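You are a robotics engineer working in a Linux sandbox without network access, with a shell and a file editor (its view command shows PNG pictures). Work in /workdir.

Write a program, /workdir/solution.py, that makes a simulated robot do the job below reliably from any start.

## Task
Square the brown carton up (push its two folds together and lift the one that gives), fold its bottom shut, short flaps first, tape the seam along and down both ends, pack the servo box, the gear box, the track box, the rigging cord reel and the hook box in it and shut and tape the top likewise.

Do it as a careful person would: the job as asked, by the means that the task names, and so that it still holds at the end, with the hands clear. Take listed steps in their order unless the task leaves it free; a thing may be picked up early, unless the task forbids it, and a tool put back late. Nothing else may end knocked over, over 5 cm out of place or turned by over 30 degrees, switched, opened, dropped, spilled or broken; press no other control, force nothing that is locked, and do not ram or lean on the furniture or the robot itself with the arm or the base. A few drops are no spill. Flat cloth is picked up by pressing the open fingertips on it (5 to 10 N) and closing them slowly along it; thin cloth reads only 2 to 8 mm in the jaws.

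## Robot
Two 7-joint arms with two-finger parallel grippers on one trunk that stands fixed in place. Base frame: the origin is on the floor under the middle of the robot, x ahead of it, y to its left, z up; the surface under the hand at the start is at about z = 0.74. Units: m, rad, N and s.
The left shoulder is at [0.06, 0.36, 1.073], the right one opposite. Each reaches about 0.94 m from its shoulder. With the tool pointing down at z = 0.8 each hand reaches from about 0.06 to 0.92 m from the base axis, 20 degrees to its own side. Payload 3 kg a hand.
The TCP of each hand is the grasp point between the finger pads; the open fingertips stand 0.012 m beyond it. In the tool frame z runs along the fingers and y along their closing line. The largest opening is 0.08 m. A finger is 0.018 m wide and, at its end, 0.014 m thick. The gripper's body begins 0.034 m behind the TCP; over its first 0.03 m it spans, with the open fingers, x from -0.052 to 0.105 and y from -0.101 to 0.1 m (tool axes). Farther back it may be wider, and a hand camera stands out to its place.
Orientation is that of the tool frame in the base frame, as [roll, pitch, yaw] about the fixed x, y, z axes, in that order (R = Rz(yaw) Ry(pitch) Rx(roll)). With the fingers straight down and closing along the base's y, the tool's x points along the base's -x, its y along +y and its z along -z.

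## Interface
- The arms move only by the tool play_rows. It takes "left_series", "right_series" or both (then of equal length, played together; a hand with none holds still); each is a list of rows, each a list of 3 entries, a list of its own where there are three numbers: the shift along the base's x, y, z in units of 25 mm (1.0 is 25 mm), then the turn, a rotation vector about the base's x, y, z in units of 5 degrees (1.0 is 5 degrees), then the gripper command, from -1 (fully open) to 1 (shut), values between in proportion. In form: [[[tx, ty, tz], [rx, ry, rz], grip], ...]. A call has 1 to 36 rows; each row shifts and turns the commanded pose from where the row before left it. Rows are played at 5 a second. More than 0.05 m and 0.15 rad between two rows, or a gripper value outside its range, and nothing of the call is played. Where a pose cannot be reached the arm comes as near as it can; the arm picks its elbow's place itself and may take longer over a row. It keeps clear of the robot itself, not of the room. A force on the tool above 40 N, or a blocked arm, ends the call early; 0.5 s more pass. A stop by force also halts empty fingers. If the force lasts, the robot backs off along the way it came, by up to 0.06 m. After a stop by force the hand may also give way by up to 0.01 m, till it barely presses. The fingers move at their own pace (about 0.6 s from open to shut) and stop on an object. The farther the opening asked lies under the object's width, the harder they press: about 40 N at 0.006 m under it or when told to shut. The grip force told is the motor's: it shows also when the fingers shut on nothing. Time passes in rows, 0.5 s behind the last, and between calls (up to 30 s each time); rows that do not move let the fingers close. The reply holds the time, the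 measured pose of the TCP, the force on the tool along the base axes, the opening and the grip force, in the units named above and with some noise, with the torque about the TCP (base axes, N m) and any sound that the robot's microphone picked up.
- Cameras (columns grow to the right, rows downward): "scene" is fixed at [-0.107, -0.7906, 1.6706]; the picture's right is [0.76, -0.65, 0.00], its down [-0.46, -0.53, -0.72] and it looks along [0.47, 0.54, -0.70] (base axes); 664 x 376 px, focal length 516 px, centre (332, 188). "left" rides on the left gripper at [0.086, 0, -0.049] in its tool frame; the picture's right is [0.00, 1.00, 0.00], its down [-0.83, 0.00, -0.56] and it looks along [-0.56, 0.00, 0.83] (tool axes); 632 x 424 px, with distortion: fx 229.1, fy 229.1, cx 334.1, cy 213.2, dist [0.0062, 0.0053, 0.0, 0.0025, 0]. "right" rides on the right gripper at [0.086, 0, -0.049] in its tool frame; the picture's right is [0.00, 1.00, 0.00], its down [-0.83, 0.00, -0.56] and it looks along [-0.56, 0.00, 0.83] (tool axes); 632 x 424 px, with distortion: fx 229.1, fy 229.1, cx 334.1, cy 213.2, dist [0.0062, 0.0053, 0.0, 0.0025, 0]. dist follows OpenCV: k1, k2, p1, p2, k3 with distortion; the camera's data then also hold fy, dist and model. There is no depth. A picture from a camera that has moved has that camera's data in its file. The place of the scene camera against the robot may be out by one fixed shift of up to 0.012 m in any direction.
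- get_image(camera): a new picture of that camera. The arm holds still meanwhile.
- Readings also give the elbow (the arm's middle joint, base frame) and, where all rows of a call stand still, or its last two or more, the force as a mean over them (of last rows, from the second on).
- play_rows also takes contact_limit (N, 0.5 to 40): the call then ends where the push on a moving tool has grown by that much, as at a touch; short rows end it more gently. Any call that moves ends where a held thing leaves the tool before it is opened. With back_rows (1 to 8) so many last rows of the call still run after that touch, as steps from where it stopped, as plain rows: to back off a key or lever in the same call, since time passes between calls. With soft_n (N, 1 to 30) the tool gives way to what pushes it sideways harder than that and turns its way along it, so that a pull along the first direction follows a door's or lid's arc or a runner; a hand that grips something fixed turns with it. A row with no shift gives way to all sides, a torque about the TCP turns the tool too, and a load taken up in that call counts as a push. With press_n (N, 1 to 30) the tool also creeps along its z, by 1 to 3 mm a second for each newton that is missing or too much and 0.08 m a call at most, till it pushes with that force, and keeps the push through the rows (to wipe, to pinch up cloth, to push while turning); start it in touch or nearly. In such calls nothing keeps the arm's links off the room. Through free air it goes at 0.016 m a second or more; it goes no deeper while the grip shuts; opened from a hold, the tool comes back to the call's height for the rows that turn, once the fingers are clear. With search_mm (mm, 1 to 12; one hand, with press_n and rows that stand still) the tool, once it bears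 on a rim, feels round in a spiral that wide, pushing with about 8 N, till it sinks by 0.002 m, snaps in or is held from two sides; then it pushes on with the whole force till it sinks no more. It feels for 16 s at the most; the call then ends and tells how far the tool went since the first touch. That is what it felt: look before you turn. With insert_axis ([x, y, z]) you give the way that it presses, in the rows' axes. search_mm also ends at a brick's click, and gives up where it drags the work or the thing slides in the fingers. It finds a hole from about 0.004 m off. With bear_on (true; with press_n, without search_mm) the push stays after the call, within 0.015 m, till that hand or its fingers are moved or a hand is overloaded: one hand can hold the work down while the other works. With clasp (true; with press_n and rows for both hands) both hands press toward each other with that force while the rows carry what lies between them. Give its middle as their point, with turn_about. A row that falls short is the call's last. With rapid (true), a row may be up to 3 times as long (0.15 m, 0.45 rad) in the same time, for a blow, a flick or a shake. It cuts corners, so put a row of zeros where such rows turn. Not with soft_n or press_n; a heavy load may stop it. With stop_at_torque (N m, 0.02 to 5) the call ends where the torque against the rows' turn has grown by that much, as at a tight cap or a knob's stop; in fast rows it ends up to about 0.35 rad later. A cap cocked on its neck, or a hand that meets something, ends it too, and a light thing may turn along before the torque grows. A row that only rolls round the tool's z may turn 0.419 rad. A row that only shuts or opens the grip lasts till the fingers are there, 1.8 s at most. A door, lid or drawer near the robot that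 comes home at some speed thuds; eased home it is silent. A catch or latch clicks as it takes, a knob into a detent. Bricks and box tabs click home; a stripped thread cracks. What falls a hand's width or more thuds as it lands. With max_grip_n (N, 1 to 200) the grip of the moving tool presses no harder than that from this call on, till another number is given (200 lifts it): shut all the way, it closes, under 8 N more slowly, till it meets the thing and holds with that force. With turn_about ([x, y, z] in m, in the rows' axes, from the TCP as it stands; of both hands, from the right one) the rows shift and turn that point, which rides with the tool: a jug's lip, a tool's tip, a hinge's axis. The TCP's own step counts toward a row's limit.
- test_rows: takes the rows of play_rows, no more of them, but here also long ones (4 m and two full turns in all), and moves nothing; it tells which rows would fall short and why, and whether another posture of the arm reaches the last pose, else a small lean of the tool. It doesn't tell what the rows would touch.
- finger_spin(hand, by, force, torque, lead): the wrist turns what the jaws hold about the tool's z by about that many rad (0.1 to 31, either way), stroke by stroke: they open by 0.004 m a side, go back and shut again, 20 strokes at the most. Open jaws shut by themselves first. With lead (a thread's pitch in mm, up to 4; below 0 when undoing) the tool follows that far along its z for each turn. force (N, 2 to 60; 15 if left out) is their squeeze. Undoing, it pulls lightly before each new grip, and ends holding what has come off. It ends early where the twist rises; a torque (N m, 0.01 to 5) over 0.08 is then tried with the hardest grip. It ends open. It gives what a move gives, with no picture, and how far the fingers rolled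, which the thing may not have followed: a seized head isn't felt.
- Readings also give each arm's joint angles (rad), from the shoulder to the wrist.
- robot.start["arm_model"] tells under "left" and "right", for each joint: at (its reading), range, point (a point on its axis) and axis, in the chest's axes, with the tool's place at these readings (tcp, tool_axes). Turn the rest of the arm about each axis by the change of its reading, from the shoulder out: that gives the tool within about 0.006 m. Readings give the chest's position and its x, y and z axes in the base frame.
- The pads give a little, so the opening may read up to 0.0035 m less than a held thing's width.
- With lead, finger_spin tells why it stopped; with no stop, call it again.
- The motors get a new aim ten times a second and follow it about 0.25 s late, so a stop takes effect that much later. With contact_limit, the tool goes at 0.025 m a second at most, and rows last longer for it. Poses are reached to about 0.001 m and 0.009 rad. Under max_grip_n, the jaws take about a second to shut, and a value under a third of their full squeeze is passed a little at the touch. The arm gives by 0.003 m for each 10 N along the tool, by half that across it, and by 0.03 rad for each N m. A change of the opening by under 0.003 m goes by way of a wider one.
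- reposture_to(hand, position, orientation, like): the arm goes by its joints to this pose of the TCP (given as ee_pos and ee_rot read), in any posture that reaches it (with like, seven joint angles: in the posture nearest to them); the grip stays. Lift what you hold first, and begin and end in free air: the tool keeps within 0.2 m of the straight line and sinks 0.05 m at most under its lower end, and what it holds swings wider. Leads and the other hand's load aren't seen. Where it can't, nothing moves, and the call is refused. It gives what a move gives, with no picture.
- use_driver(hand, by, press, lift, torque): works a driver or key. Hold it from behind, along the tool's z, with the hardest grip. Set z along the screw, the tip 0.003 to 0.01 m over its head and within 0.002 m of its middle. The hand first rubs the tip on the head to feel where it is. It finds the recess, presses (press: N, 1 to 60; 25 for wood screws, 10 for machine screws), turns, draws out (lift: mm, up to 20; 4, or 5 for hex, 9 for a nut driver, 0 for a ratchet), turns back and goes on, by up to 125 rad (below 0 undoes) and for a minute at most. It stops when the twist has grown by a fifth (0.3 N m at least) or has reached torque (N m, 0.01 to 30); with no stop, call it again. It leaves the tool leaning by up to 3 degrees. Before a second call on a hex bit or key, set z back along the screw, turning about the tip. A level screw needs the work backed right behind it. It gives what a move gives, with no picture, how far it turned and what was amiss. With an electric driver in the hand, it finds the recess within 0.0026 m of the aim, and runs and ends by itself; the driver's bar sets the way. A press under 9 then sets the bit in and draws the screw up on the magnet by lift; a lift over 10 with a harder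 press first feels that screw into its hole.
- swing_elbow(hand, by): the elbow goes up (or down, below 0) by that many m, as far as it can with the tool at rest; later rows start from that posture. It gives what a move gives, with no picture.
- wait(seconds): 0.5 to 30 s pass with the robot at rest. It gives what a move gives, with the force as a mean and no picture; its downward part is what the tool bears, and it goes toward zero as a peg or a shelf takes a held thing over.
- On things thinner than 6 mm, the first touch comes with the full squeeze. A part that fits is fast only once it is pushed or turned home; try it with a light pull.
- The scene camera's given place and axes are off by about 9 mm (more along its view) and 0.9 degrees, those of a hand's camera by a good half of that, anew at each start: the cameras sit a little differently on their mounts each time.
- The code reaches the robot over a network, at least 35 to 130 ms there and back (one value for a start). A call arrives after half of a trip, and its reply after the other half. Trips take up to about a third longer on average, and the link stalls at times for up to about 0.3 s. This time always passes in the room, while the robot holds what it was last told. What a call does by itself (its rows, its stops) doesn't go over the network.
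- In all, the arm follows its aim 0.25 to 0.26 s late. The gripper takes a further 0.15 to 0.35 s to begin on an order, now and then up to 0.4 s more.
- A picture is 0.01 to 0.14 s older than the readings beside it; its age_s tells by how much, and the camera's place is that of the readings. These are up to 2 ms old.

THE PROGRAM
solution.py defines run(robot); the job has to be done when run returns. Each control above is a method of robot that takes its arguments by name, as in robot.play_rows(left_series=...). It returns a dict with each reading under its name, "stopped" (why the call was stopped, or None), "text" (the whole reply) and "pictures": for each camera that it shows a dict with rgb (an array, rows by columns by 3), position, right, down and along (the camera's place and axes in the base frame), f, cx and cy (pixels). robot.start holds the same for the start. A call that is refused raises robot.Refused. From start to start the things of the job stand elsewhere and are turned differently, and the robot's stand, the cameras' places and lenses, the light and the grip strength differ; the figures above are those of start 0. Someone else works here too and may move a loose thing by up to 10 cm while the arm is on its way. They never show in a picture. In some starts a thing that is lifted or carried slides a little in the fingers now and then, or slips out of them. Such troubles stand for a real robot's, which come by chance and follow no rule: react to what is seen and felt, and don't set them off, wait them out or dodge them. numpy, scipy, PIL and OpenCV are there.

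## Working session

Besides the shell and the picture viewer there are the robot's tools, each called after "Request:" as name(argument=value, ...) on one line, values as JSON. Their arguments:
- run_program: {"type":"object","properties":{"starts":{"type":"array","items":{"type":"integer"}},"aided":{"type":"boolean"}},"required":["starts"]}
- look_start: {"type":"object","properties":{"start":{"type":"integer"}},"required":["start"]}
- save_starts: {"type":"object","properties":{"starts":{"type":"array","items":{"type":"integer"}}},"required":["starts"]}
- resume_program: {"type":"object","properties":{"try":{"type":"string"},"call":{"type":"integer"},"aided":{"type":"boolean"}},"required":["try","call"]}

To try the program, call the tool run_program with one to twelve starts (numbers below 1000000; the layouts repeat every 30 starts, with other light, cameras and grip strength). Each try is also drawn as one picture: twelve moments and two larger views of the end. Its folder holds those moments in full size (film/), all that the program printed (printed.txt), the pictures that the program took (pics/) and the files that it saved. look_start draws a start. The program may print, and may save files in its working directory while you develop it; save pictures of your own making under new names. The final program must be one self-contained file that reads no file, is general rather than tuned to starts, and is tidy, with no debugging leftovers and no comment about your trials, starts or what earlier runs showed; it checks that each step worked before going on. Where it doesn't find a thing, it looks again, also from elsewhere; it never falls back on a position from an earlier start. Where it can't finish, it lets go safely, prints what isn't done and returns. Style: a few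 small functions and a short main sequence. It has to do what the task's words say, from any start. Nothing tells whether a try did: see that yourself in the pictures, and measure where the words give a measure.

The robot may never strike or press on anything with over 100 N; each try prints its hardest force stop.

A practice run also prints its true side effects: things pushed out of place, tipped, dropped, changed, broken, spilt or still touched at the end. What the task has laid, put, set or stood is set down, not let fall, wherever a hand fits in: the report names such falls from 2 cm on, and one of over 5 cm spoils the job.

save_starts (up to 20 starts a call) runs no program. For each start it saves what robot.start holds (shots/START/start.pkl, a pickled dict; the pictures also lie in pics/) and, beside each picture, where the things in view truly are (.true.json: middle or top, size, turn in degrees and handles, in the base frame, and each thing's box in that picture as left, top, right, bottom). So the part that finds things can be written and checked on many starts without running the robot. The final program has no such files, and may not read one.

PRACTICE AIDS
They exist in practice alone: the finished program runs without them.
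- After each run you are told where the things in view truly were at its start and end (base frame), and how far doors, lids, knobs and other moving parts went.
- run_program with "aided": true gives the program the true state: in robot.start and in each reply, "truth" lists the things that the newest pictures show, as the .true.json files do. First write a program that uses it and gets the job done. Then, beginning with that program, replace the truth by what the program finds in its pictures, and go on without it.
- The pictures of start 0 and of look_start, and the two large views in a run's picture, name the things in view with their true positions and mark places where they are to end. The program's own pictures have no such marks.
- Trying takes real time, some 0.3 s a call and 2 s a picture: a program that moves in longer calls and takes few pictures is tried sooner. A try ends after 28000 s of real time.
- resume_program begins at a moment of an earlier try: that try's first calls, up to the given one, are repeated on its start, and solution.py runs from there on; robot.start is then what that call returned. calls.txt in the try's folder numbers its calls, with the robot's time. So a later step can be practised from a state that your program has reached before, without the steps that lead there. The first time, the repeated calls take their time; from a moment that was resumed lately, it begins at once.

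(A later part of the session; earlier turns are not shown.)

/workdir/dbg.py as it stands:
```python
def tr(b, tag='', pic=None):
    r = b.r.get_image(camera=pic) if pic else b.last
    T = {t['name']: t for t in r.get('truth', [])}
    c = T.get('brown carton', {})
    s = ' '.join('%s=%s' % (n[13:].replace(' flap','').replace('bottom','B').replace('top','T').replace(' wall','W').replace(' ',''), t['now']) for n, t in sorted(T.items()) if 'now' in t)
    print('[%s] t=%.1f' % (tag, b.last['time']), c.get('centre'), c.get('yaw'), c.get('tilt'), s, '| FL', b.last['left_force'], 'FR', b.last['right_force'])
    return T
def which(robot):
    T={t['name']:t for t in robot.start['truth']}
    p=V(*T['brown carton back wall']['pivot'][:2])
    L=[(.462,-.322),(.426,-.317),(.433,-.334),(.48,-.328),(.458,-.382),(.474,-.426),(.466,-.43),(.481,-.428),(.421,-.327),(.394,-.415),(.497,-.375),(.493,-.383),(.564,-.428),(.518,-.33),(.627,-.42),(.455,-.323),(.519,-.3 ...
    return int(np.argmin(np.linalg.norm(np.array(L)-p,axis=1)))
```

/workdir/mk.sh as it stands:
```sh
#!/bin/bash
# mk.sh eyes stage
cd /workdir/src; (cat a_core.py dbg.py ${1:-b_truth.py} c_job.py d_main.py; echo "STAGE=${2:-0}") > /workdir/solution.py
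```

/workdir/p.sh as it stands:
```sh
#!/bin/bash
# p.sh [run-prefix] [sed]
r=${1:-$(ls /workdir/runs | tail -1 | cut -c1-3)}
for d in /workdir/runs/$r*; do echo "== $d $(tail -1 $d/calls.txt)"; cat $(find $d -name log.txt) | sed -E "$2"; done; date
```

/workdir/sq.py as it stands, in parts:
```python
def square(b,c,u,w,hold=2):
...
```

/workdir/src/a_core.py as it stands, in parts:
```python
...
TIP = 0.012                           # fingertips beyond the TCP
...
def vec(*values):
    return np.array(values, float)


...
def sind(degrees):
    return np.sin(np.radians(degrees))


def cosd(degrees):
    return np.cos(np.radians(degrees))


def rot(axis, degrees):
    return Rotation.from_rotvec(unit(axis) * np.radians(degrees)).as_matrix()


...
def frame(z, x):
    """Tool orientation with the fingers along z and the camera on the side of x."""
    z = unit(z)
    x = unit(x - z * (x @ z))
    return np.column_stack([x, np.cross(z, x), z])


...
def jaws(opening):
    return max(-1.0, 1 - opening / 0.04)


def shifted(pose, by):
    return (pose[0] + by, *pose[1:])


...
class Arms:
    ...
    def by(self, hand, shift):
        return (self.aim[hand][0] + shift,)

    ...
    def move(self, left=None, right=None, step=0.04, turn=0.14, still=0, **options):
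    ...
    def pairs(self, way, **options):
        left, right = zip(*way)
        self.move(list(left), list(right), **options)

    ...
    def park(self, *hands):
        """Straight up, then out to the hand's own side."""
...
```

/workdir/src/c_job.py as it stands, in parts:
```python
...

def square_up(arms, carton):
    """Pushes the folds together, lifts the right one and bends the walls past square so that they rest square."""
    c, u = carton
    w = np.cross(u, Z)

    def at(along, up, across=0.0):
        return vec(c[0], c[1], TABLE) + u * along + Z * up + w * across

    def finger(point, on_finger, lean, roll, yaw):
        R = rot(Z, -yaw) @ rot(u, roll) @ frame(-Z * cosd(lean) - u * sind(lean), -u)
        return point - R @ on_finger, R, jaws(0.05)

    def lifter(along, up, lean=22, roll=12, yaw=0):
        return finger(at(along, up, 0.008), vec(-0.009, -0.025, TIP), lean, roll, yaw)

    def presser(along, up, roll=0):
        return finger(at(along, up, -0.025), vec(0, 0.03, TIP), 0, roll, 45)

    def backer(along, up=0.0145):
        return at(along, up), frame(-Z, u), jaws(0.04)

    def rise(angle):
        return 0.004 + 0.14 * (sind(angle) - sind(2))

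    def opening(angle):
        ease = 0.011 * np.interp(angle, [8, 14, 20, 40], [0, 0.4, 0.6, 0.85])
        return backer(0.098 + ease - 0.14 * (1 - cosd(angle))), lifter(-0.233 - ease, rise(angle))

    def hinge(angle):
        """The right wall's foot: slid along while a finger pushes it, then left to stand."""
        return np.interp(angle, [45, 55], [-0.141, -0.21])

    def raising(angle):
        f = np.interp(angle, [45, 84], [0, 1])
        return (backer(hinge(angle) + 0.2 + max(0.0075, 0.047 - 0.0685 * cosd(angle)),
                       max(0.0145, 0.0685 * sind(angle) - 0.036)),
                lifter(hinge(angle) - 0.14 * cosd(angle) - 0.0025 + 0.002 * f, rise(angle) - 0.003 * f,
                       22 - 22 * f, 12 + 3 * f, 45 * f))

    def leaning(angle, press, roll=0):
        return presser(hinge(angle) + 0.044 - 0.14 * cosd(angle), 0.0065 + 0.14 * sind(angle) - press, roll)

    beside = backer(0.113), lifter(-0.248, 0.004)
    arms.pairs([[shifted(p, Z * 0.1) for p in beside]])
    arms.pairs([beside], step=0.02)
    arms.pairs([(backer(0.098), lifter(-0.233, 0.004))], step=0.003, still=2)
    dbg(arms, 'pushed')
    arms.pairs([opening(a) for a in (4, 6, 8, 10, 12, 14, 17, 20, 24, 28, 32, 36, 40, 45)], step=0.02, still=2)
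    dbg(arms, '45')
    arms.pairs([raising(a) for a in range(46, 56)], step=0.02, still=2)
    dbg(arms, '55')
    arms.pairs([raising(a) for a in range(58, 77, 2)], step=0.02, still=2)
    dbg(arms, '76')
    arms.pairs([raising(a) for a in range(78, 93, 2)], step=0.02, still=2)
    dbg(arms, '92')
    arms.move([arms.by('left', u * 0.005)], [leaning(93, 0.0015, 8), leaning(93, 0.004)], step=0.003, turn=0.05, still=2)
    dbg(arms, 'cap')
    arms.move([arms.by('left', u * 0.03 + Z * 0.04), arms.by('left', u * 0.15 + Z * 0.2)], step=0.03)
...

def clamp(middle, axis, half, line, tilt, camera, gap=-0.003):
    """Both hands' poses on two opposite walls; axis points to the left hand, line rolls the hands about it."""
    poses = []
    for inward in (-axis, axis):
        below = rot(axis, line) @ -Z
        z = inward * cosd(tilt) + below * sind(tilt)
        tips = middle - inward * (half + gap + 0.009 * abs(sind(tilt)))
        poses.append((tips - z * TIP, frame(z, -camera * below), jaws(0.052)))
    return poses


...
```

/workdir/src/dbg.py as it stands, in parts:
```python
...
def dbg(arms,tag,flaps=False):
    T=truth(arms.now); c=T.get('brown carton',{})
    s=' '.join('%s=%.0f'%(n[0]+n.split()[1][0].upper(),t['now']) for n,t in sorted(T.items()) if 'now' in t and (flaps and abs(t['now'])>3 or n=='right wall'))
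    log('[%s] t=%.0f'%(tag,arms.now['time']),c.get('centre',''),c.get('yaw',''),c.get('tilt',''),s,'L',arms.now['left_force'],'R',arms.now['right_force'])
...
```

Request:
run_program(starts=[3], aided=true)

```text
start 3: the program ran to its end; ended at 29 s after 13 calls; force stops 1, the hardest at 40 N; side effects: none; picture: runs/036_start3/film.png
truly, at the start (base frame, m): brown carton middle [0.478, -0.088, 0.742], turned -89.0 degrees; servo box middle [0.428, 0.194, 0.759], turned -87.0 degrees; brown carton inside top [0.438, -0.088, 0.813], turned -89.0 degrees; gear box middle [0.427, 0.094, 0.758], turned -96.0 degrees; track box middle [0.338, 0.187, 0.76], turned -94.0 degrees; rigging cord reel middle [0.337, 0.085, 0.76], turned 89.0 degrees; hook box middle [0.514, 0.128, 0.761], turned -85.0 degrees; brown carton back wall middle [0.479, -0.228, 0.751], turned to 178.0 degrees (shut 90.0, open 0.0); yellow duster middle [0.585, 0.359, 0.756]; brown carton back top flap middle [0.56, -0.227, 0.751], turned to 0.0 degrees (shut 90.0, open 0.0); blue bench towel middle [0.445, 0.39, 0.756]; brown carton right wall middle [0.479, -0.258, 0.744], turned to 2.0 degrees (shut 90.0, open 0.0); brown carton right top flap middle [0.557, -0.257, 0.744], turned to -0.0 degrees (shut 90.0, open 0.0); goods board middle [0.422, 0.144, 0.743], turned -91.0 degrees; brown carton back bottom flap middle [0.398, -0.228, 0.751], turned to 0.0 degrees (shut 90.0, open 0.0); brown carton right bottom flap middle [0.402, -0.258, 0.744], turned to -0.0 degrees (shut 90.0, open 0.0)
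truly, at the end (base frame, m): brown carton middle [0.486, -0.183, 0.742], turned -86.0 degrees; servo box middle [0.428, 0.194, 0.759], turned -87.0 degrees; brown carton inside top [0.447, -0.186, 0.813], turned -86.0 degrees; gear box middle [0.427, 0.094, 0.758], turned -96.0 degrees; track box middle [0.338, 0.187, 0.76], turned -94.0 degrees; rigging cord reel middle [0.337, 0.085, 0.76], turned 89.0 degrees; hook box middle [0.514, 0.128, 0.761], turned -85.0 degrees; brown carton back wall middle [0.494, -0.285, 0.841], turned to 137.2 degrees (shut 90.0, open 0.0); brown carton back bottom flap middle [0.412, -0.291, 0.841], turned to 0.0 degrees (shut 90.0, open 0.0); brown carton left wall middle [0.483, -0.133, 0.793], turned to 42.8 degrees (shut 90.0, open 0.0); brown carton back top flap middle [0.575, -0.28, 0.841], turned to 0.0 degrees (shut 90.0, open 0.0); brown carton left top flap middle [0.56, -0.128, 0.793], turned to 0.0 degrees (shut 90.0, open 0.0); brown carton left bottom flap middle [0.405, -0.139, 0.793], turned to 0.0 degrees (shut 90.0, open 0.0); brown carton right wall middle [0.497, -0.335, 0.79], turned to 42.8 degrees (shut 90.0, open 0.0); brown carton right bottom flap middle [0.42, -0.341, 0.79], turned to -0.0 degrees (shut 90.0, open 0.0); brown carton right top flap middle [0.574, -0.33, 0.79], turned to -0.0 degrees (shut 90.0, open 0.0)
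truly, parts that move: brown carton back wall turns from 90 (shut) to 0 (open) degrees: 178 at the start, 92.7 to 178 on the way, 137.2 at the end; brown carton back top flap turns from 90 (shut) to 0 (open) degrees: 0 at the start, 0 to 0 on the way, 0 at the end; brown carton right wall turns from 90 (shut) to 0 (open) degrees: 2 at the start, 2 to 87.3 on the way, 42.8 at the end; brown carton right top flap turns from 90 (shut) to 0 (open) degrees: -0 at the start, -0 to -0 on the way, -0 at the end; brown carton back bottom flap turns from 90 (shut) to 0 (open) degrees: 0 at the start, 0 to 0 on the way, 0 at the end; brown carton right bottom flap turns from 90 (shut) to 0 (open) degrees: -0 at the start, -0 to -0 on the way, -0 at the end; brown carton front top flap turns from 90 (shut) to 0 (open) degrees: 0 at the start, 0 to 0.1 on the way, 0.1 at the end; brown carton left top flap turns from 90 (shut) to 0 (open) degrees: 0 at the start, 0 to 0 on the way, 0 at the end
```

```bash
cd /workdir && ./p.sh
```

```text
== /workdir/runs/036_start3 13 29.1 s play_rows
LOOK leaflet [ 0.6535 -0.175   0.74  ] 90 moved [-0.0665  0.025 ] 
LOOK flat [ 0.478 -0.088  0.74 ] 91 moved [0.0145 0.002 ] 
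[pushed] t=14 [0.478, -0.089, 0.742] -89.0 0 rW=2 L [-2.8, 22.9, 7.0] R [1.6, -22.9, 3.0]
[45] t=18 [0.478, -0.13, 0.742] -90.0 0 rW=45 L [-1.6, 5.6, 0.0] R [0.3, -4.6, 2.5]
[55] t=21 [0.479, -0.197, 0.742] -89.0 0 rW=53 L [-1.0, 5.6, 2.5] R [1.2, -4.0, 1.4]
[76] t=24 [0.48, -0.193, 0.742] -89.0 0 rW=72 L [-2.4, 10.8, 3.4] R [-0.6, -9.5, 4.2]
[92] t=26 [0.48, -0.193, 0.742] -89.0 0 rW=87 L [-2.9, 12.8, 5.3] R [-1.6, -10.1, 14.2]
  TXT t=29 ['stopped in row 12 (right hand): the force on the tool passed its limit at 40 N (the readings are from after the stop); the commanded pose is now the measured one'] stopped in row 12 (right hand): the force on the tool passed its limit at 40 N (the readings are from after the stop); the commanded pose is now the measured one
TROUBLE stopped in row 12 (right hand): the force on the tool passed its limit at 40 N (the readings are from after the stop); the commanded pose is now the measured one
[end] t=29 [0.486, -0.183, 0.742] -86.0 0 bW=136 lW=44 rW=44 L [0.9, -0.2, -0.6] R [-0.4, -0.5, -0.1]
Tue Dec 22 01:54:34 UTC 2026
```

```bash
cd /workdir && python3 - <<'E'
s=open('src/c_job.py').read()
a=s.index("def square_up"); b=s.index("def clamp(")
s=s[:a]+'''def square_up(arms, carton):
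    """Pushes the folds together, lifts the right one and bends the walls past square so that they rest square."""
    c, u = carton

    def lifter(along, up, lean=22, roll=12, yaw=0):
        """The right hand with the corner of one fingertip on the right fold."""
        R = rot(Z, -yaw) @ rot(u, roll) @ frame(-Z * cosd(lean) - u * sind(lean), -u)
        return c + u * along + Z * up + np.cross(u, Z) * 0.008 - R @ vec(-0.009, -0.025, TIP), R, jaws(0.05)

    def backer(along, up=0.0145):
        return c + u * along + Z * up, frame(-Z, u), jaws(0.04)

    def opening(angle):
        ease = 0.011 * np.interp(angle, [8, 14, 20, 40], [0, 0.4, 0.6, 0.85])
        return backer(0.098 + ease - 0.14 * (1 - cosd(angle))), lifter(-0.233 - ease, 0.14 * sind(angle) - 0.001)

    def raising(angle):
        f, foot = np.interp(angle, [45, 84], [0, 1]), np.interp(angle, [45, 55], [-0.141, -0.21])
        return (backer(foot + 0.2 + max(0.0075, 0.047 - 0.0685 * cosd(angle)), max(0.0145, 0.0685 * sind(angle) - 0.036)),
                lifter(foot - 0.14 * cosd(angle) - 0.0025 + 0.002 * f, 0.14 * sind(angle) - 0.001 - 0.003 * f,
                       22 - 22 * f, 12 + 3 * f, 45 * f))

    def leaning(angle, press):
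        """The other fingertip bears on the upper wall, so that the lower one holds on the table."""
        return lifter(-0.2105 - 0.14 * cosd(angle) + 0.009 * cosd(angle) / sind(angle),
                      0.14 * sind(angle) - 0.001 - press, 0, 10, 45)

    beside = backer(0.113), lifter(-0.248, 0.004)
    arms.pairs([[shifted(p, Z * 0.1) for p in beside]])
    arms.pairs([beside], step=0.02)
    arms.pairs([(backer(0.098), lifter(-0.233, 0.004))], step=0.003, still=2)
    dbg(arms, 'pushed')
    arms.pairs([opening(a) for a in (4, 6, 8, 10, 12, 14, 17, 20, 24, 28, 32, 36, 40, 45)], step=0.02, still=2)
    dbg(arms, '45')
    arms.pairs([raising(a) for a in (*range(46, 56), *range(58, 89, 2))], step=0.02, still=2)
    dbg(arms, '88')
    arms.move(right=[leaning(88, 0.003)], turn=0.03, still=2)
    dbg(arms, 'hook')
    arms.move([arms.by('left', u * 0.01), arms.by('left', u * 0.03 + Z * 0.04), arms.by('left', u * 0.15 + Z * 0.2)],
              [leaning(92, 0.003), leaning(96, 0.003)], step=0.02)
    dbg(arms, 'left off')
    arms.move(right=[leaning(a, 0.003) for a in range(99, 136, 3)], step=0.02, still=10)
    dbg(arms, 'over')
    arms.move(right=[leaning(a, 0.001) for a in range(135, 89, -3)], step=0.02, still=2)
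    dbg(arms, 'back')
    arms.move(right=[arms.by('right', Z * 0.004 - u * 0.006), arms.by('right', Z * 0.03 - u * 0.03)], step=0.005)
    arms.park()


'''+s[b:]
open('src/c_job.py','w').write(s)
E
./mk.sh
```

```text
(no output)
```

Request:
run_program(starts=[3], aided=true)

```text
start 3: the program ran to its end; ended at 149 s after 43 calls; force stops 1, the hardest at 54 N; side effects: kit carton back bottom is still touched; kit carton front bottom is still touched; picture: runs/037_start3/film.png
truly, at the start (base frame, m): brown carton middle [0.478, -0.088, 0.742], turned -89.0 degrees; servo box middle [0.428, 0.194, 0.759], turned -87.0 degrees; brown carton inside top [0.438, -0.088, 0.813], turned -89.0 degrees; gear box middle [0.427, 0.094, 0.758], turned -96.0 degrees; track box middle [0.338, 0.187, 0.76], turned -94.0 degrees; rigging cord reel middle [0.337, 0.085, 0.76], turned 89.0 degrees; hook box middle [0.514, 0.128, 0.761], turned -85.0 degrees; brown carton back wall middle [0.479, -0.228, 0.751], turned to 178.0 degrees (shut 90.0, open 0.0); yellow duster middle [0.585, 0.359, 0.756]; brown carton back top flap middle [0.56, -0.227, 0.751], turned to 0.0 degrees (shut 90.0, open 0.0); blue bench towel middle [0.445, 0.39, 0.756]; brown carton right wall middle [0.479, -0.258, 0.744], turned to 2.0 degrees (shut 90.0, open 0.0); brown carton right top flap middle [0.557, -0.257, 0.744], turned to -0.0 degrees (shut 90.0, open 0.0); goods board middle [0.422, 0.144, 0.743], turned -91.0 degrees; brown carton back bottom flap middle [0.398, -0.228, 0.751], turned to 0.0 degrees (shut 90.0, open 0.0); brown carton right bottom flap middle [0.402, -0.258, 0.744], turned to -0.0 degrees (shut 90.0, open 0.0)
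truly, at the end (base frame, m): brown carton middle [0.462, -0.052, 0.856], turned -156.0 degrees; servo box middle [0.428, 0.194, 0.759], turned -87.0 degrees; brown carton inside top [0.492, -0.118, 0.896], turned -156.0 degrees; gear box middle [0.427, 0.094, 0.758], turned -96.0 degrees; track box middle [0.338, 0.187, 0.76], turned -94.0 degrees; rigging cord reel middle [0.337, 0.085, 0.76], turned 89.0 degrees; hook box middle [0.514, 0.128, 0.761], turned -85.0 degrees; brown carton front bottom flap middle [0.466, -0.062, 0.936], turned to 17.2 degrees (shut 90.0, open 0.0); brown carton back bottom flap middle [0.517, -0.176, 0.937], turned to 13.9 degrees (shut 90.0, open 0.0); brown carton back wall middle [0.52, -0.184, 0.856], turned to 90.4 degrees (shut 90.0, open 0.0); brown carton right bottom flap middle [0.43, -0.146, 0.905], turned to 78.9 degrees (shut 90.0, open 0.0); brown carton left bottom flap middle [0.552, -0.09, 0.904], turned to 81.0 degrees (shut 90.0, open 0.0); brown carton right wall middle [0.398, -0.16, 0.856], turned to 89.6 degrees (shut 90.0, open 0.0); brown carton left wall middle [0.584, -0.076, 0.856], turned to 89.6 degrees (shut 90.0, open 0.0); brown carton front top flap middle [0.462, -0.052, 0.775], turned to 0.2 degrees (shut 90.0, open 0.0); brown carton back top flap middle [0.52, -0.183, 0.775], turned to 1.6 degrees (shut 90.0, open 0.0)
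truly, parts that move: brown carton back wall turns from 90 (shut) to 0 (open) degrees: 178 at the start, 45 to 178 on the way, 90.4 at the end; brown carton back top flap turns from 90 (shut) to 0 (open) degrees: 0 at the start, -0.2 to 1.6 on the way, 1.6 at the end; brown carton right wall turns from 90 (shut) to 0 (open) degrees: 2 at the start, 2 to 135 on the way, 89.6 at the end; brown carton right top flap turns from 90 (shut) to 0 (open) degrees: -0 at the start, -0 to -0 on the way, -0 at the end; brown carton back bottom flap turns from 90 (shut) to 0 (open) degrees: 0 at the start, -0.3 to 14.3 on the way, 13.9 at the end; brown carton right bottom flap turns from 90 (shut) to 0 (open) degrees: -0 at the start, -0 to 130.1 on the way, 78.9 at the end; brown carton front top flap turns from 90 (shut) to 0 (open) degrees: 0 at the start, 0 to 0.5 on the way, 0.2 at the end; brown carton left top flap turns from 90 (shut) to 0 (open) degrees: 0 at the start, 0 to 0 on the way, -0 at the end
```

```bash
cd /workdir && ./p.sh
```

```text
== /workdir/runs/037_start3 43 148.7 s play_rows
LOOK leaflet [ 0.6535 -0.175   0.74  ] 90 moved [-0.0665  0.025 ] 
LOOK flat [ 0.478 -0.088  0.74 ] 91 moved [0.0145 0.002 ] 
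[pushed] t=14 [0.477, -0.088, 0.742] -89.0 0 rW=2 L [-2.2, 24.3, 7.2] R [2.2, -22.9, 0.6]
[45] t=18 [0.478, -0.13, 0.742] -89.0 0 rW=46 L [-0.7, 4.5, -0.9] R [0.7, -5.1, 0.9]
[88] t=24 [0.479, -0.204, 0.742] -89.0 0 rW=90 L [-0.7, 9.3, 2.1] R [0.2, -7.2, 5.1]
[hook] t=25 [0.479, -0.205, 0.742] -89.0 0 rW=91 L [-0.6, 9.0, 1.6] R [1.1, -8.1, 3.9]
[left off] t=30 [0.476, -0.199, 0.742] -88.0 0 rW=97 L [0.9, -0.8, 0.1] R [0.9, 0.1, 2.5]
[over] t=35 [0.476, -0.198, 0.742] -88.0 0 rW=135 L [-0.2, 0.4, -0.4] R [0.6, -2.1, 4.0]
[back] t=39 [0.476, -0.197, 0.742] -87.0 0 rW=91 L [-0.1, 0.6, 0.1] R [-0.1, -0.1, 0.8]
LOOK tube [ 0.476 -0.197  0.74 ] 93 moved [-0.0039  0.001 ] bW=96 lW=84 rW=84
[clamp] t=56 [0.476, -0.199, 0.742] -87.0 0 rW=90 L [-1.5, 9.1, -0.2] R [-0.1, -8.9, 0.3]
[carried] t=60 [0.412, -0.147, 0.87] -92.0 90 rW=92 L [-0.3, 9.4, -0.9] R [-0.4, -8.5, -0.5]
[down] t=62 [0.413, -0.147, 0.857] -91.0 90 rW=92 L [0.2, 9.6, 0.3] R [0.2, -9.0, 0.9]
LOOK open [ 0.484 -0.148  0.856] 89 moved [ 0.0005 -0.003 ] 
[folded] t=84 [0.412, -0.149, 0.856] -91.0 90 bW=90 lB=134 lW=90 rB=129 rW=90 L [-0.1, -4.8, 4.9] R [1.0, 3.0, 4.8]
LOOK half [ 0.483 -0.149  0.856] 90 moved [-0.001 -0.001] bW=91 lB=81 lW=89 rB=78 rW=89
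[pinch 0.0034] t=132 [0.412, -0.148, 0.856] -90.0 90 rW=89 L [0.4, -0.1, 0.6] R [0.5, -0.4, -0.2]
[slid] t=137 [0.46, -0.047, 0.856] -155.0 90 rW=87 L [0.2, -0.1, -0.7] R [0.1, 0.1, 0.4]
LOOK half [ 0.49  -0.113  0.856] 25 moved [0.0065 0.002 ] bW=93 lB=81 lW=87 rB=78 rW=87
  TXT t=149 ['stopped in row 11 (left hand): the force on the tool passed its limit at 54 N (the readings are from after the stop); the commanded pose is now the measured one'] stopped in row 11 (left hand): the force on the tool passed its limit at 54 N (the readings are from after the stop); the commanded pose is now the measured one
TROUBLE stopped in row 11 (left hand): the force on the tool passed its limit at 54 N (the readings are from after the stop); the commanded pose is now the measured one
[end] t=149 [0.462, -0.052, 0.856] -156.0 90 bB=14 bW=90 fB=17 lB=81 lW=90 rB=79 rW=90 L [-2.5, 5.2, 3.4] R [1.0, -5.8, 3.8]
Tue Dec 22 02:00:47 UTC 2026
```

```bash
cd /workdir && ls runs/037_start3/film; tail -8 runs/037_start3/calls.txt; cat fl.py | head -70
```

```text
00_0s.png
01_12s.png
02_17s.png
03_30s.png
04_41s.png
05_54s.png
06_60s.png
07_76s.png
08_114s.png
09_130s.png
10_137s.png
11_149s.png
36 131.9 s play_rows
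37 136.8 s play_rows
38 138.8 s play_rows
39 139.8 s play_rows
40 141.6 s play_rows
41 141.6 s get_image
42 146.0 s play_rows
43 148.7 s play_rows
TABLE=.74
def roll_over(b,c,u,half,shift,steps,camera,drop):
    """steps: (turn, finger-line angle, tilt, height of box centre, along)"""
    def pose(sign,turn,line,tilt,centre,gap):
        n=-sign*u; m=rot(u,line)@-Z
        z=n*cosd(tilt)+m*sind(tilt)
        p=centre+rot(u,turn)@shift-n*(half+gap+.009*abs(sind(tilt)))-z*.012
        return (p,frame(z,-camera*m),-.3)
    def both(step,gap):
        turn,line,tilt,h=step
        centre=V(c[0],c[1],TABLE+h)
        return pose(1,turn,line,tilt,centre,gap),pose(-1,turn,line,tilt,centre,gap)
    def go(list_,**kw):
        l,r=zip(*[both(*a) for a in list_]); return b.go(left=list(l),right=list(r),**kw)
    l,r=both(steps[0],.025)
    b.go(left=[(l[0]+Z*.13+u*.03,DOWN),(l[0]+Z*.1,l[1],l[2]),l],right=[(r[0]+Z*.13-u*.03,DOWN),(r[0]+Z*.1,r[1],r[2]),r])
    go([(steps[0],.004)],v=.02); go([(steps[0],-.003)],v=.003,still=3); tr(b,'clamp','scene')
    go([(s,-.003) for s in steps[1:]],v=.02,still=3); tr(b,'rolled','scene')
    go([(steps[-1],.025)],v=.01)
    b.go(left=b.by('left',Z*.18+u*.03),right=b.by('right',Z*.18-u*.03))
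    b.go(left=[(V(.45,.2,1.1),DOWN)],right=[(V(.42,-.42,1.1),DOWN)]); tr(b,'done','scene')
def stand(b,c,u):
    w=np.cross(u,Z)
    steps=[(0,-30,30,.0735)]+[(a,a-30,30,.0735*cosd(a)+.115*sind(a)+.012) for a in range(0,91,6)]+[(90,60,30,.1155)]
    roll_over(b,c,u,.103,Z*.015-w*.008,steps,1,0)
```

View /workdir/runs/037_start3/film.png

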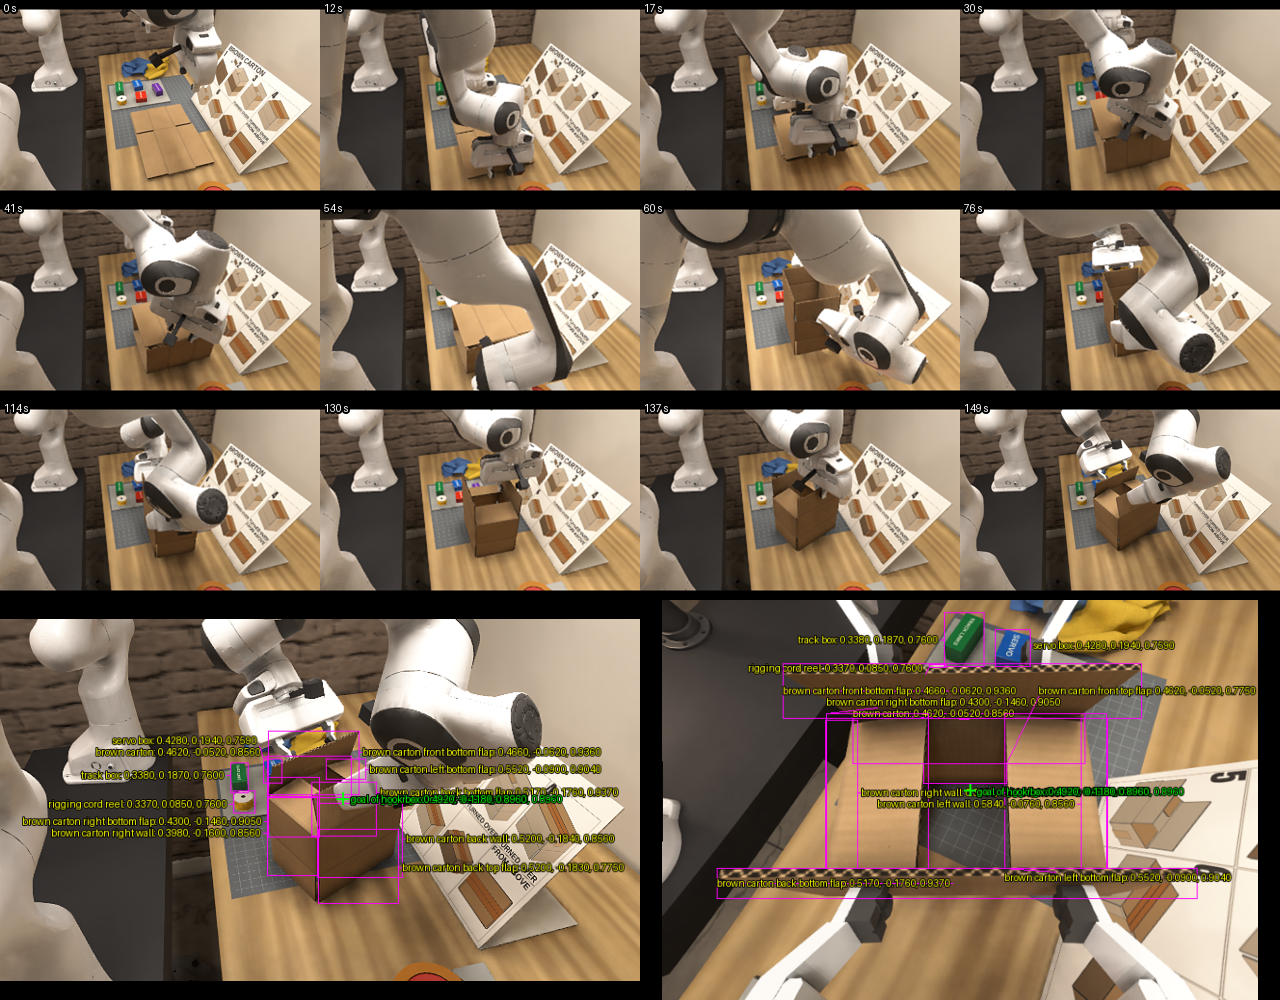

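```bash
cd /workdir && for r in 018 019 020 021 022 023 024 031; do echo "== $r"; head -c 2500 runs/${r}_start3/log.txt | cut -c1-210; done; grep -n "def " bx.py tp.py
```

```text
== 018
[ 0.4925 -0.247   0.856 ] [-0.025   0.9997  0.    ] [-0. -0. -1.] 90.5
[at 45] t=64.9 [0.422, -0.25, 0.856] -89.0 90 bB=0 bW=90 fB=0 lB=29 lT=-0 lW=90 rB=30 rT=-0 rW=90 | FL [0.3, 3.0, 6.9] FR [-1.8, -4.9, 7.7]
[off] t=67.7 [0.421, -0.25, 0.856] -89.0 90 bB=0 bW=90 fB=0 lB=12 lT=-0 lW=90 rB=12 rT=-0 rW=90 | FL [0.8, -0.4, 0.9] FR [0.2, -0.4, 0.3]
[at 90] t=71.1 [0.421, -0.249, 0.856] -88.0 90 bB=0 bW=90 fB=0 lB=67 lT=-0 lW=90 rB=69 rT=-0 rW=90 | FL [0.2, -0.7, 10.4] FR [0.5, 2.0, 11.2]
[off] t=75.0 [0.421, -0.249, 0.856] -88.0 90 bB=0 bW=90 fB=0 lB=33 lT=-0 lW=90 rB=34 rT=-0 rW=90 | FL [0.1, -0.6, 0.1] FR [-0.1, -0.5, 0.0]
[at 90] t=78.3 [0.422, -0.249, 0.856] -88.0 90 bB=0 bW=90 fB=0 lB=65 lT=-0 lW=90 rB=71 rT=-0 rW=90 | FL [1.7, 1.1, 10.6] FR [-1.1, 0.8, 10.2]
[held] t=99.0 [0.422, -0.249, 0.856] -88.0 90 bB=0 bW=90 fB=0 lB=66 lT=-0 lW=90 rB=72 rT=-0 rW=90 | FL [2.7, 0.8, 9.4] FR [-0.8, 0.0, 9.3]
[off] t=102.8 [0.421, -0.249, 0.856] -88.0 90 bB=0 bW=90 fB=0 lB=37 lT=-0 lW=90 rB=42 rT=-0 rW=90 | FL [0.5, -0.1, 1.0] FR [0.2, 0.2, 0.4]
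[at 118] t=106.7 [0.422, -0.249, 0.856] -88.0 90 bB=0 bW=90 fB=0 lB=102 lT=-0 lW=90 rB=102 rT=-0 rW=90 | FL [0.7, 0.3, 9.0] FR [-0.5, -1.2, 7.8]
[off] t=111.0 [0.421, -0.25, 0.856] -88.0 90 bB=0 bW=90 fB=0 lB=53 lT=-0 lW=90 rB=53 rT=-0 rW=90 | FL [0.5, 0.1, 0.5] FR [0.2, -0.2, 0.4]
[at 135] t=115.4 [0.421, -0.249, 0.856] -88.0 90 bB=0 bT=0 bW=90 fB=0 lB=102 lT=-0 lW=90 rT=-0 rW=90 | FL [-0.5, 1.1, 11.5] FR [0.1, 1.6, 11.9]
[off] t=120.2 [0.42, -0.249, 0.856] -88.0 90 bB=0 bW=91 fB=0 lB=58 lT=-0 lW=89 rT=-0 rW=89 | FL [-0.3, -0.2, 0.4] FR [0.0, 0.8, 0.2]
== 019
[ 0.4925 -0.245   0.856 ] [-0.025   0.9997  0.    ] [-0. -0. -1.] 88.5
TXT ['left hand out of reach, approached as far as the arm can: row 23 (row 23: the arm would meet the other arm; short by 0.009 m and 0.14 rad)']
OFF left [-0.0003  0.0102 -0.0006] 0.164 [0.232, 0.353, 0.967, 1.702, -0.304, 1.246, -1.623]
[0.686, 0.579, 0.637, 1.773, -1.325, 1.105, -1.103] [-0.22, 0.724, 0.532, 1.407, -0.134, 1.862, 0.321]
[15] t=135.5 [0.419, -0.249, 0.856] -89.0 90 bB=6 bT=0 bW=90 fB=6 fT=1 lB=58 lW=90 rB=60 rW=90 | FL [-17.7, -0.8, 1.6] FR [18.5, 2.4, 1.7]
STOP stopped in row 4 (left hand): the force on the tool passed its limit at 46 N (the readings are from after the stop); the commanded pose is now the mea
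[30] t=136.9 [0.417, -0.251, 0.856] -89.0 90 bB=5 bT=0 bW=90 fB=5 fT=1 lB=58 lW=90 rB=60 rW=90 | FL [-2.7, 0.8, 1.1] FR [2.9, -0.3, 0.8]
[held] t=147.4 [0.416, -0.252, 0.856] -89.0 90 bB=5 bT=0 bW=90 fB=5 fT=1 lB=58 lW=90 rB=60 rW=90 | FL [-2.5, 0.0, 1.1] FR [3.9, -0.5, 0.3]
STOP stopped in row 4 (left hand): the force on the tool passed its limit at 44 N (the readings are from after the stop); the commanded pose is now the mea
[off] t=148.7 [0.416, -0.252, 0.856] -89.0 90 bB=5 bT=1 bW=90 fB=5 fT=-1 lB=58 lW=90 rB=60 rW=90 | FL [-4.6, -0.3, 2.2] FR [5.0, 1.3, -0.5]
== 020
back h 0.029 dist 0.0130 gap 0.012 moved [0. 0. 0.] [0.8, -0.4, -0.6]
back h 0.039 dist 0.0177 gap 0.014 moved [0.002 0.001 0.   ] [-0.6, 0.3, 0.1]
back h 0.050 dist 0.0531 gap 0.018 moved [ 0.034  0.003 -0.   ] [-0.5, 0.0, -0.2]
back h 0.063 dist 0.0525 gap 0.025 moved [0.026 0.001 0.   ] [0.3, -0.1, -0.4]
back h 0.079 dist 0.0532 gap 0.03 moved [ 0.022  0.    -0.   ] [0.7, -0.1, 0.6]
back h 0.107 dist 0.0574 gap 0.035 moved [0.021 0.003 0.008] [-0.5, -0.2, -0.2]
back h 0.129 dist 0.0588 gap 0.04 moved [0.017 0.003 0.009] [-0.5, 0.3, 0.5]
backend h 0.047 dist 0.0180 gap 0.005 moved [0.011 0.001 0.006] [-0.7, 0.3, 0.4]
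backend h 0.062 dist 0.0178 gap 0.012 moved [0.003 0.002 0.003] [0.4, -0.4, 0.3]
== 021
[ 0.4925 -0.247   0.856 ] [-0.025   0.9997  0.    ] [-0. -0. -1.] 90.5
[120] t=66.5 [0.421, -0.25, 0.856] -88.0 90 bB=0 bW=91 fB=0 lB=107 lT=-0 lW=89 rB=103 rT=-0 rW=89 | FL [0.6, -2.8, 6.0] FR [-1.0, 3.2, 6.0]
[0] t=67.9 [0.421, -0.25, 0.856] -88.0 90 bB=0 bW=91 fB=0 lB=121 lT=-0 lW=89 rB=118 rT=-0 rW=89 | FL [-0.7, -2.9, 6.3] FR [-0.8, 1.6, 7.6]
[-0.002] t=69.3 [0.421, -0.25, 0.856] -88.0 90 bB=0 bW=91 fB=0 lB=125 lT=-0 lW=89 rB=122 rT=-0 rW=89 | FL [0.3, -4.9, 5.0] FR [0.3, 2.8, 5.7]
[-0.004] t=70.6 [0.421, -0.25, 0.856] -88.0 90 bB=0 bW=91 fB=0 lB=131 lT=-0 lW=89 rB=127 rT=-0 rW=89 | FL [0.7, -5.5, 3.4] FR [0.6, 2.3, 5.9]
[-0.006] t=72.0 [0.421, -0.25, 0.856] -88.0 90 bB=0 bW=91 fB=0 lB=135 lT=-0 lW=89 rB=134 rT=-0 rW=89 | FL [-0.5, -6.0, 6.4] FR [-0.7, 2.8, 5.4]
[off] t=75.2 [0.421, -0.249, 0.856] -88.0 90 bB=0 bW=91 fB=0 lB=76 lT=-0 lW=89 rB=74 rT=-0 rW=89 | FL [0.6, -0.3, -0.7] FR [0.0, -0.3, 0.3]
[on] t=78.4 [0.42, -0.249, 0.856] -88.0 90 bB=0 bW=91 fB=0 lB=135 lT=-0 lW=89 rB=134 rT=-0 rW=89 | FL [0.7, -4.3, 4.0] FR [-0.8, 4.6, 5.7]
[off] t=81.5 [0.42, -0.249, 0.856] -88.0 90 bB=0 bW=91 fB=0 lB=78 lT=-0 lW=89 rB=76 rT=-0 rW=89 | FL [0.1, 0.2, -0.9] FR [-0.5, -0.1, -0.7]
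[on] t=84.7 [0.42, -0.249, 0.856] -88.0 90 bB=0 bW=91 fB=0 lB=135 lT=-0 lW=89 rB=135 rT=-0 rW=89 | FL [0.4, -5.6, 5.0] FR [-0.8, 5.7, 5.6]
[held] t=115.3 [0.42, -0.249, 0.856] -88.0 90 bB=0 bW=91 fB=0 lB=135 lT=-0 lW=89 rB=135 rT=-0 rW=89 | FL [-0.3, -6.1, 5.2] FR [-0.3, 5.3, 5.7]
[off] t=118.5 [0.42, -0.249, 0.856] -88.0 90 bB=0 bW=91 fB=0 lB=81 lT=-0 lW=89 rB=81 rT=-0 rW=89 | FL [1.0, -0.2, 0.3] FR [0.8, 0.5, 0.7]
[later] t=149.0 [0.42, -0.249, 0.856] -88.0 90 bB=0 bW=91 fB=0 lB=81 lT=-0 lW=89 rB=81 rT=-0 rW=89 | FL [-0.4, 0.2, 0.7] FR [0.2, -0.6, 0.2]
== 022
[ 0.4925 -0.2475  0.856 ] [-0.025   0.9997  0.    ] [-0. -0. -1.] 89.4
TXT ['left hand out of reach, approached as far as the arm can: row 3 (row 3: the arm would meet the other arm; short by 0.02 m and 0.017 rad)']
OFF left [-0.0112  0.0163  0.0911] 0.007 [0.508, 0.456, 0.88, 1.819, -1.333, 1.243, -1.169]
OFF right [0.0103 0.0001 0.0809] 0.008 [0.126, 0.714, 0.054, 1.114, 0.094, 2.176, 0.176]
[0.508, 0.456, 0.88, 1.819, -1.333, 1.243, -1.169] [0.126, 0.714, 0.054, 1.114, 0.094, 2.176, 0.176]
[9] t=164.2 [0.419, -0.249, 0.856] -89.0 90 bB=7 bT=1 bW=91 fB=9 fT=1 lB=81 lW=89 rB=81 rW=89 | FL [-2.8, 0.3, 2.8] FR [3.0, 0.0, 0.4]
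[18] t=166.0 [0.419, -0.249, 0.856] -89.0 90 bB=15 bT=1 bW=91 fB=16 fT=1 lB=81 lW=89 rB=81 rW=89 | FL [-5.0, -0.6, 4.1] FR [5.2, -0.2, 2.0]
[27] t=168.0 [0.419, -0.25, 0.856] -89.0 90 bB=22 bT=1 bW=90 fB=22 fT=0 lB=82 lW=90 rB=82 rW=90 | FL [-8.9, -2.9, 8.3] FR [8.6, 0.0, 5.7]
[36] t=169.8 [0.419, -0.25, 0.856] -89.0 90 bB=28 bT=1 bW=90 fB=28 fT=1 lB=83 lW=90 rB=83 rW=90 | FL [-13.5, 4.3, 13.1] FR [13.2, 0.9, 8.3]
[45] t=171.6 [0.42, -0.25, 0.856] -89.0 90 bB=40 bT=1 bW=90 fB=42 fT=0 lB=86 lW=90 rB=86 rW=90 | FL [-2.4, -0.1, 10.0] FR [1.8, -1.5, 9.0]
[54] t=173.3 [0.42, -0.25, 0.856] -89.0 90 bB=48 bT=1 bW=90 fB=49 fT=0 lB=87 lW=90 rB=87 rW=90 | FL [-0.5, -0.8, 9.8] FR [0.8, -1.1, 10.0]
[63] t=175.1 [0.419, -0.25, 0.856] -89.0 90 bB=57 bT=1 bW=90 fB=59 fT=0 lB=88 lW=90 rB=88 rW=90 | FL [0.7, -0.7, 10.0] FR [-0.6, 0.2, 10.1]
[72] t=176.9 [0.419, -0.25, 0.856] -89.0 90 bB=64 bT=1 bW=90 fB=67 fT=0 lB=88 lW=90 rB=88 rW=90 | FL [2.1, 0.0, 9.1] FR [-1.0, 1.5, 9.6]
[81] t=178.6 [0.419, -0.25, 0.856] -89.0 90 bB=74 bT=1 bW=90 fB=76 fT=0 lB=89 lW=90 rB=89 rW=90 | FL [2.8, -0.1, 9.3] FR [-3.4, 0.5, 9.7]
[90] t=180.4 [0.42, -0.25, 0.856] -89.0 90 bB=84 bT=1 bW=90 fB=85 fT=0 lB=89 lW=90 rB=89 rW=90 | FL [3.5, 1.0, 7.9] FR [-4.3, -0.6, 8.4]
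[held] t=211.0 [0.42, -0.25, 0.856] -89.0 90 bB=85 bT=2 bW=90 fB=86 fT=-0 lB=89 lW=90 rB=89 rW=90 | FL [0.7, 0.4, 6.8] FR [-2.0, 0.6, 6.9]
[off] t=215.0 [0.421, -0.249, 0.856] -89.0 90 bB=50 bT=1 bW=90 fB=50 fT=0 lB=87 lW=90 rB=87 rW=90 | FL [-0.1, -0.4, 0.8] FR [-0.2, 0.1, 0.0]
== 023
[start] t=2.0 {'centre': [0.485, -0.473, 0.775], 'size': [0.307, 0.125, 0.058], 'yaw': -1.0, 'tilt': 0, 'foot_top_z': [0.746, 0.804], 'handles': [[0.391, -0.488, 0.775]]} F [-0.1, 0.6, 0.2] T [-0.04, 0.0, -0.02
[grip] t=7.2 {'centre': [0.485, -0.472, 0.775], 'size': [0.307, 0.125, 0.058], 'yaw': -2.0, 'tilt': 0, 'foot_top_z': [0.746, 0.804], 'handles': [[0.391, -0.486, 0.775]]} F [0.8, 0.2, 0.7] T [-0.04, -0.02, -0.1]
[lift] t=9.7 {'centre': [0.485, -0.471, 0.823], 'size': [0.307, 0.125, 0.058], 'yaw': -1.0, 'tilt': 0, 'foot_top_z': [0.793, 0.853], 'handles': [[0.391, -0.487, 0.824]]} F [0.0, 1.2, -3.3] T [-0.09, 0.32, -0.01
[lift2] t=13.1 {'centre': [0.486, -0.47, 1.022], 'size': [0.307, 0.125, 0.058], 'yaw': -1.0, 'tilt': 0, 'foot_top_z': [0.992, 1.053], 'handles': [[0.392, -0.486, 1.023]]} F [-0.4, 0.3, -4.3] T [-0.07, 0.35, 0.0
[10s] t=23.7 {'centre': [0.486, -0.47, 1.022], 'size': [0.307, 0.125, 0.058], 'yaw': -1.0, 'tilt': 0, 'foot_top_z': [0.992, 1.053], 'handles': [[0.392, -0.486, 1.023]]} F [0.3, 0.1, -3.4] T [-0.1, 0.32, -0.02] 
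== 024
STOP stopped in row 21 (left hand): the force on the tool passed its limit at 40 N (the readings are from after the stop); the commanded pose is now the me
[above] t=15.6 [0.505, -0.251, 1.005] F [-0.1, -0.4, -3.7] T [0.0, 0.31, 0.04] 0.0218 roller [ 0.5791 -0.2508  0.8765]
[0.23, 0.04, -0.501, 2.562, 1.351, 1.726, -0.363]
[0.028] t=24.6 [0.572, -0.251, 0.917] F [0.9, 0.5, -3.6] T [-0.01, 0.2, 0.02] 0.0218 roller [ 0.5693 -0.2508  0.7686]
[0.024] t=26.2 [0.572, -0.251, 0.913] F [-0.3, 0.1, -4.5] T [0.0, 0.2, 0.03] 0.0218 roller [ 0.5695 -0.2506  0.7646]
[0.022] t=27.5 [0.572, -0.251, 0.912] F [-0.2, 0.1, -0.3] T [0.04, 0.09, 0.01] 0.0218 roller [ 0.5698 -0.2504  0.7637]
[0.02] t=28.9 [0.573, -0.251, 0.912] F [-0.4, -0.5, 4.3] T [0.04, 0.0, 0.03] 0.0218 roller [ 0.5718 -0.2505  0.7636]
[down] t=28.9 [0.573, -0.251, 0.912] F [-0.4, -0.5, 4.3] T [0.04, 0.0, 0.03] 0.0218 roller [ 0.5718 -0.2505  0.7636]
[0.56] t=30.0 [0.563, -0.251, 0.912] F [0.7, 0.2, 4.5] T [0.16, -0.37, 0.02] 0.0218 roller [ 0.5625 -0.2505  0.7635]
[0.54] t=31.4 [0.543, -0.251, 0.912] F [0.3, 0.6, 5.0] T [0.1, -0.35, -0.01] 0.0218 roller [ 0.5434 -0.2503  0.7637]
[0.52] t=32.8 [0.522, -0.25, 0.912] F [0.6, -0.4, 4.6] T [0.07, -0.44, -0.06] 0.0218 roller [ 0.523  -0.2496  0.7641]
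[0.48] t=35.0 [0.482, -0.25, 0.912] F [0.5, -0.1, 3.2] T [0.09, -0.2, 0.0] 0.0218 roller [ 0.4817 -0.2502  0.7642]
[0.44] t=37.1 [0.443, -0.25, 0.912] F [0.4, 0.1, 4.5] T [0.08, -0.25, -0.03] 0.0218 roller [ 0.4421 -0.2497  0.7641]
[up] t=39.4 [0.421, -0.252, 0.94] F [0.8, 0.3, -3.8] T [0.01, 0.18, -0.01] 0.0218 roller [ 0.4188 -0.2517  0.7915]
[0] t=41.8 [0.471, -0.251, 0.939] F [0.1, 0.5, -4.2] T [0.01, 0.05, 0.0] 0.0218 roller [ 0.4185 -0.2513  0.8009]
[-20] t=44.2 [0.516, -0.251, 0.913] F [0.6, -0.6, -3.4] T [-0.04, -0.02, 0.01] 0.0218 roller [ 0.4191 -0.2504  0.8001]
[-40] t=46.5 [0.548, -0.25, 0.873] F [-0.3, 0.4, -3.4] T [-0.02, -0.14, -0.02] 0.0218 roller [ 0.4181 -0.25    0.8011]
[-55] t=48.8 [0.562, -0.251, 0.836] F [0.3, -0.2, -4.0] T [0.02, -0.22, 0.02] 0.0218 roller [ 0.4186 -0.2518  0.8002]
[pull] t=51.4 [0.522, -0.251, 0.837] F [-0.1, -0.5, -3.7] T [0.03, -0.22, 0.02] 0.0218 roller [ 0.378  -0.2517  0.8016]
== 031
box [ 0.4925 -0.2475  0.856 ] [-0.025   0.9997  0.    ] [-0. -0. -1.] 89.4
[pinch] t=159.2 [0.421, -0.247, 0.856] -89.0 90 bB=0 bT=1 bW=91 fB=0 lB=81 lW=89 rB=81 rT=-0 rW=89 | FL [-0.2, 0.0, 0.1] FR [0.0, 0.1, 0.0]
[yawed] t=164.2 [0.461, -0.053, 0.856] -155.0 90 bB=0 bT=-0 bW=92 fB=0 lB=81 lW=88 rB=81 rT=-0 rW=88 | FL [-0.2, 0.3, -0.1] FR [-0.6, 0.4, 0.2]
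box [ 0.4896 -0.1198  0.856 ] [0.911  0.4124 0.    ] [-0. -0. -1.] 88.2
[long] t=200.7 [0.46, -0.056, 0.856] -155.0 90 bB=48 bW=91 fB=47 lB=87 rB=87 rW=89 | FL [-0.3, 0.4, 0.0] FR [0.0, 1.4, -0.2]
box [ 0.4895 -0.1216  0.856 ] [0.9055 0.4244 0.    ] [-0. -0. -1.] 89.3
STOP stopped in row 13 (right hand): the force on the tool changed by as much as was asked; the commanded pose now lies on the row's line, as far along as 
off [0.     0.     0.0013] [0.5, 0.0, -4.9]
[held] t=226.2 [0.461, -0.057, 0.856] -155.0 90 bB=90 bT=1 bW=90 fB=90 fT=1 lB=90 lW=90 rB=90 rT=-0 rW=90 | FL [-0.5, -1.3, 15.0] FR [0.1, -0.4, -5.2]
     roller t 0.0736 n -0.1541 z 0.0725 F t 0.1 n -0.4 z -1.0 Tq 0.15
[-1.316, -0.674, 2.187, 1.881, 0.6, 0.904, 1.04] [0.0655, 0.1181, 1.291]
[wall] t=231.4 [0.461, -0.057, 0.856] -155.0 90 bB=90 bT=1 bW=90 fB=90 fT=1 lB=90 lW=90 rB=90 rT=-0 rW=90 | FL [-2.0, -1.3, 15.7] FR [1.3, 1.7, -4.3]
     roller t -0.1128 n 0.0010 z -0.0533 F t -1.9 n 1.0 z -0.1 Tq -0.35
[wall] t=232.8 [0.461, -0.057, 0.856] -155.0 90 bB=90 bT=1 bW=90 fB=90 fT=1 lB=90 lW=90 rB=90 rT=-0 rW=90 | FL [-1.0, -0.8, 14.3] FR [4.0, 1.5, -3.4]
     roller t -0.1122 n 0.0014 z -0.0525 F t -4.3 n -0.3 z 0.8 Tq -0.64
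TXT ['heard: rip']
[wall] t=234.7 [0.46, -0.057, 0.856] -155.0 90 bB=90 bT=1 bW=90 fB=90 fT=1 lB=90 lW=90 rB=90 rT=-0 rW=90 | FL [-1.2, -1.0, 15.0] FR [3.0, 1.1, -4.5]
     roller t -0.1123 n 0.0008 z -0.0281 F t -3.2 n -0.3 z -0.3 Tq -0.67
[wall] t=236.7 [0.461, -0.057, 0.856] -155.0 90 bB=90 bT=1 bW=90 fB=90 fT=1 lB=90 lW=90 rB=90 rT=-0 rW=90 | FL [-2.7, -0.1, 15.4] FR [3.8, 1.5, -3.3]
     roller t -0.1118 n 0.0002 z -0.0001 F t -4.1 n -0.3 z 0.9 Tq -0.55
[30] t=238.3 [0.461, -0.057, 0.856] -155.0 90 bB=90 bT=1 bW=90 fB=90 fT=1 lB=90 lW=90 rB=90 rT=-0 rW=90 | FL [-2.3, 0.7, 14.9] FR [0.9, 0.6, -3.1]
     roller t -0.1067 n 0.0011 z 0.0065 F t -1.1 n 0.2 z 1.1 Tq 0.00
[60] t=239.4 [0.461, -0.057, 0.856] -155.0 90 bB=90 bT=1 bW=90 fB=90 fT=0 lB=90 lW=90 rB=90 rT=-0 rW=90 | FL [-2.1, -1.4, 15.7] FR [0.2, -0.2, -3.8]
     roller t -0.1038 n 0.0014 z 0.0105 F t -0.1 n -0.3 z 0.4 Tq 0.11
[90] t=240.4 [0.461, -0.057, 0.856] 
bx.py:1:def park(b):
bx.py:3:def boxnow(b):
bx.py:6:def yaw_box(b,c,u,c1,u1):
bx.py:9:    def at(f):
bx.py:15:def fold_long(b,c,t,hold=5):
bx.py:17:    def poses(L): return dict(left=[flap_pose(c+n*.07+Z*.046,-n,*a) for a in L],right=[flap_pose(c-n*.07+Z*.046,n,*a) for a in L])
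bx.py:25:def put_gun(b,p,R):
bx.py:28:def clamp_pose(centre,n,half,line,tilt,cam,gap):
bx.py:32:def flip(b,c,t,c1):
bx.py:34:    def both(f,h,turn,tilt,gap):
bx.py:37:    def go(L,**kw):
tp.py:1:def tape(b,top,t):
tp.py:5:    def G(a,z,l,fa=0,fz=0):
tp.py:8:    def st(tag,cam=None):
tp.py:11:    def hold(z,tl=5):
tp.py:19:    def lay(way,axis,f,v=.004):
```

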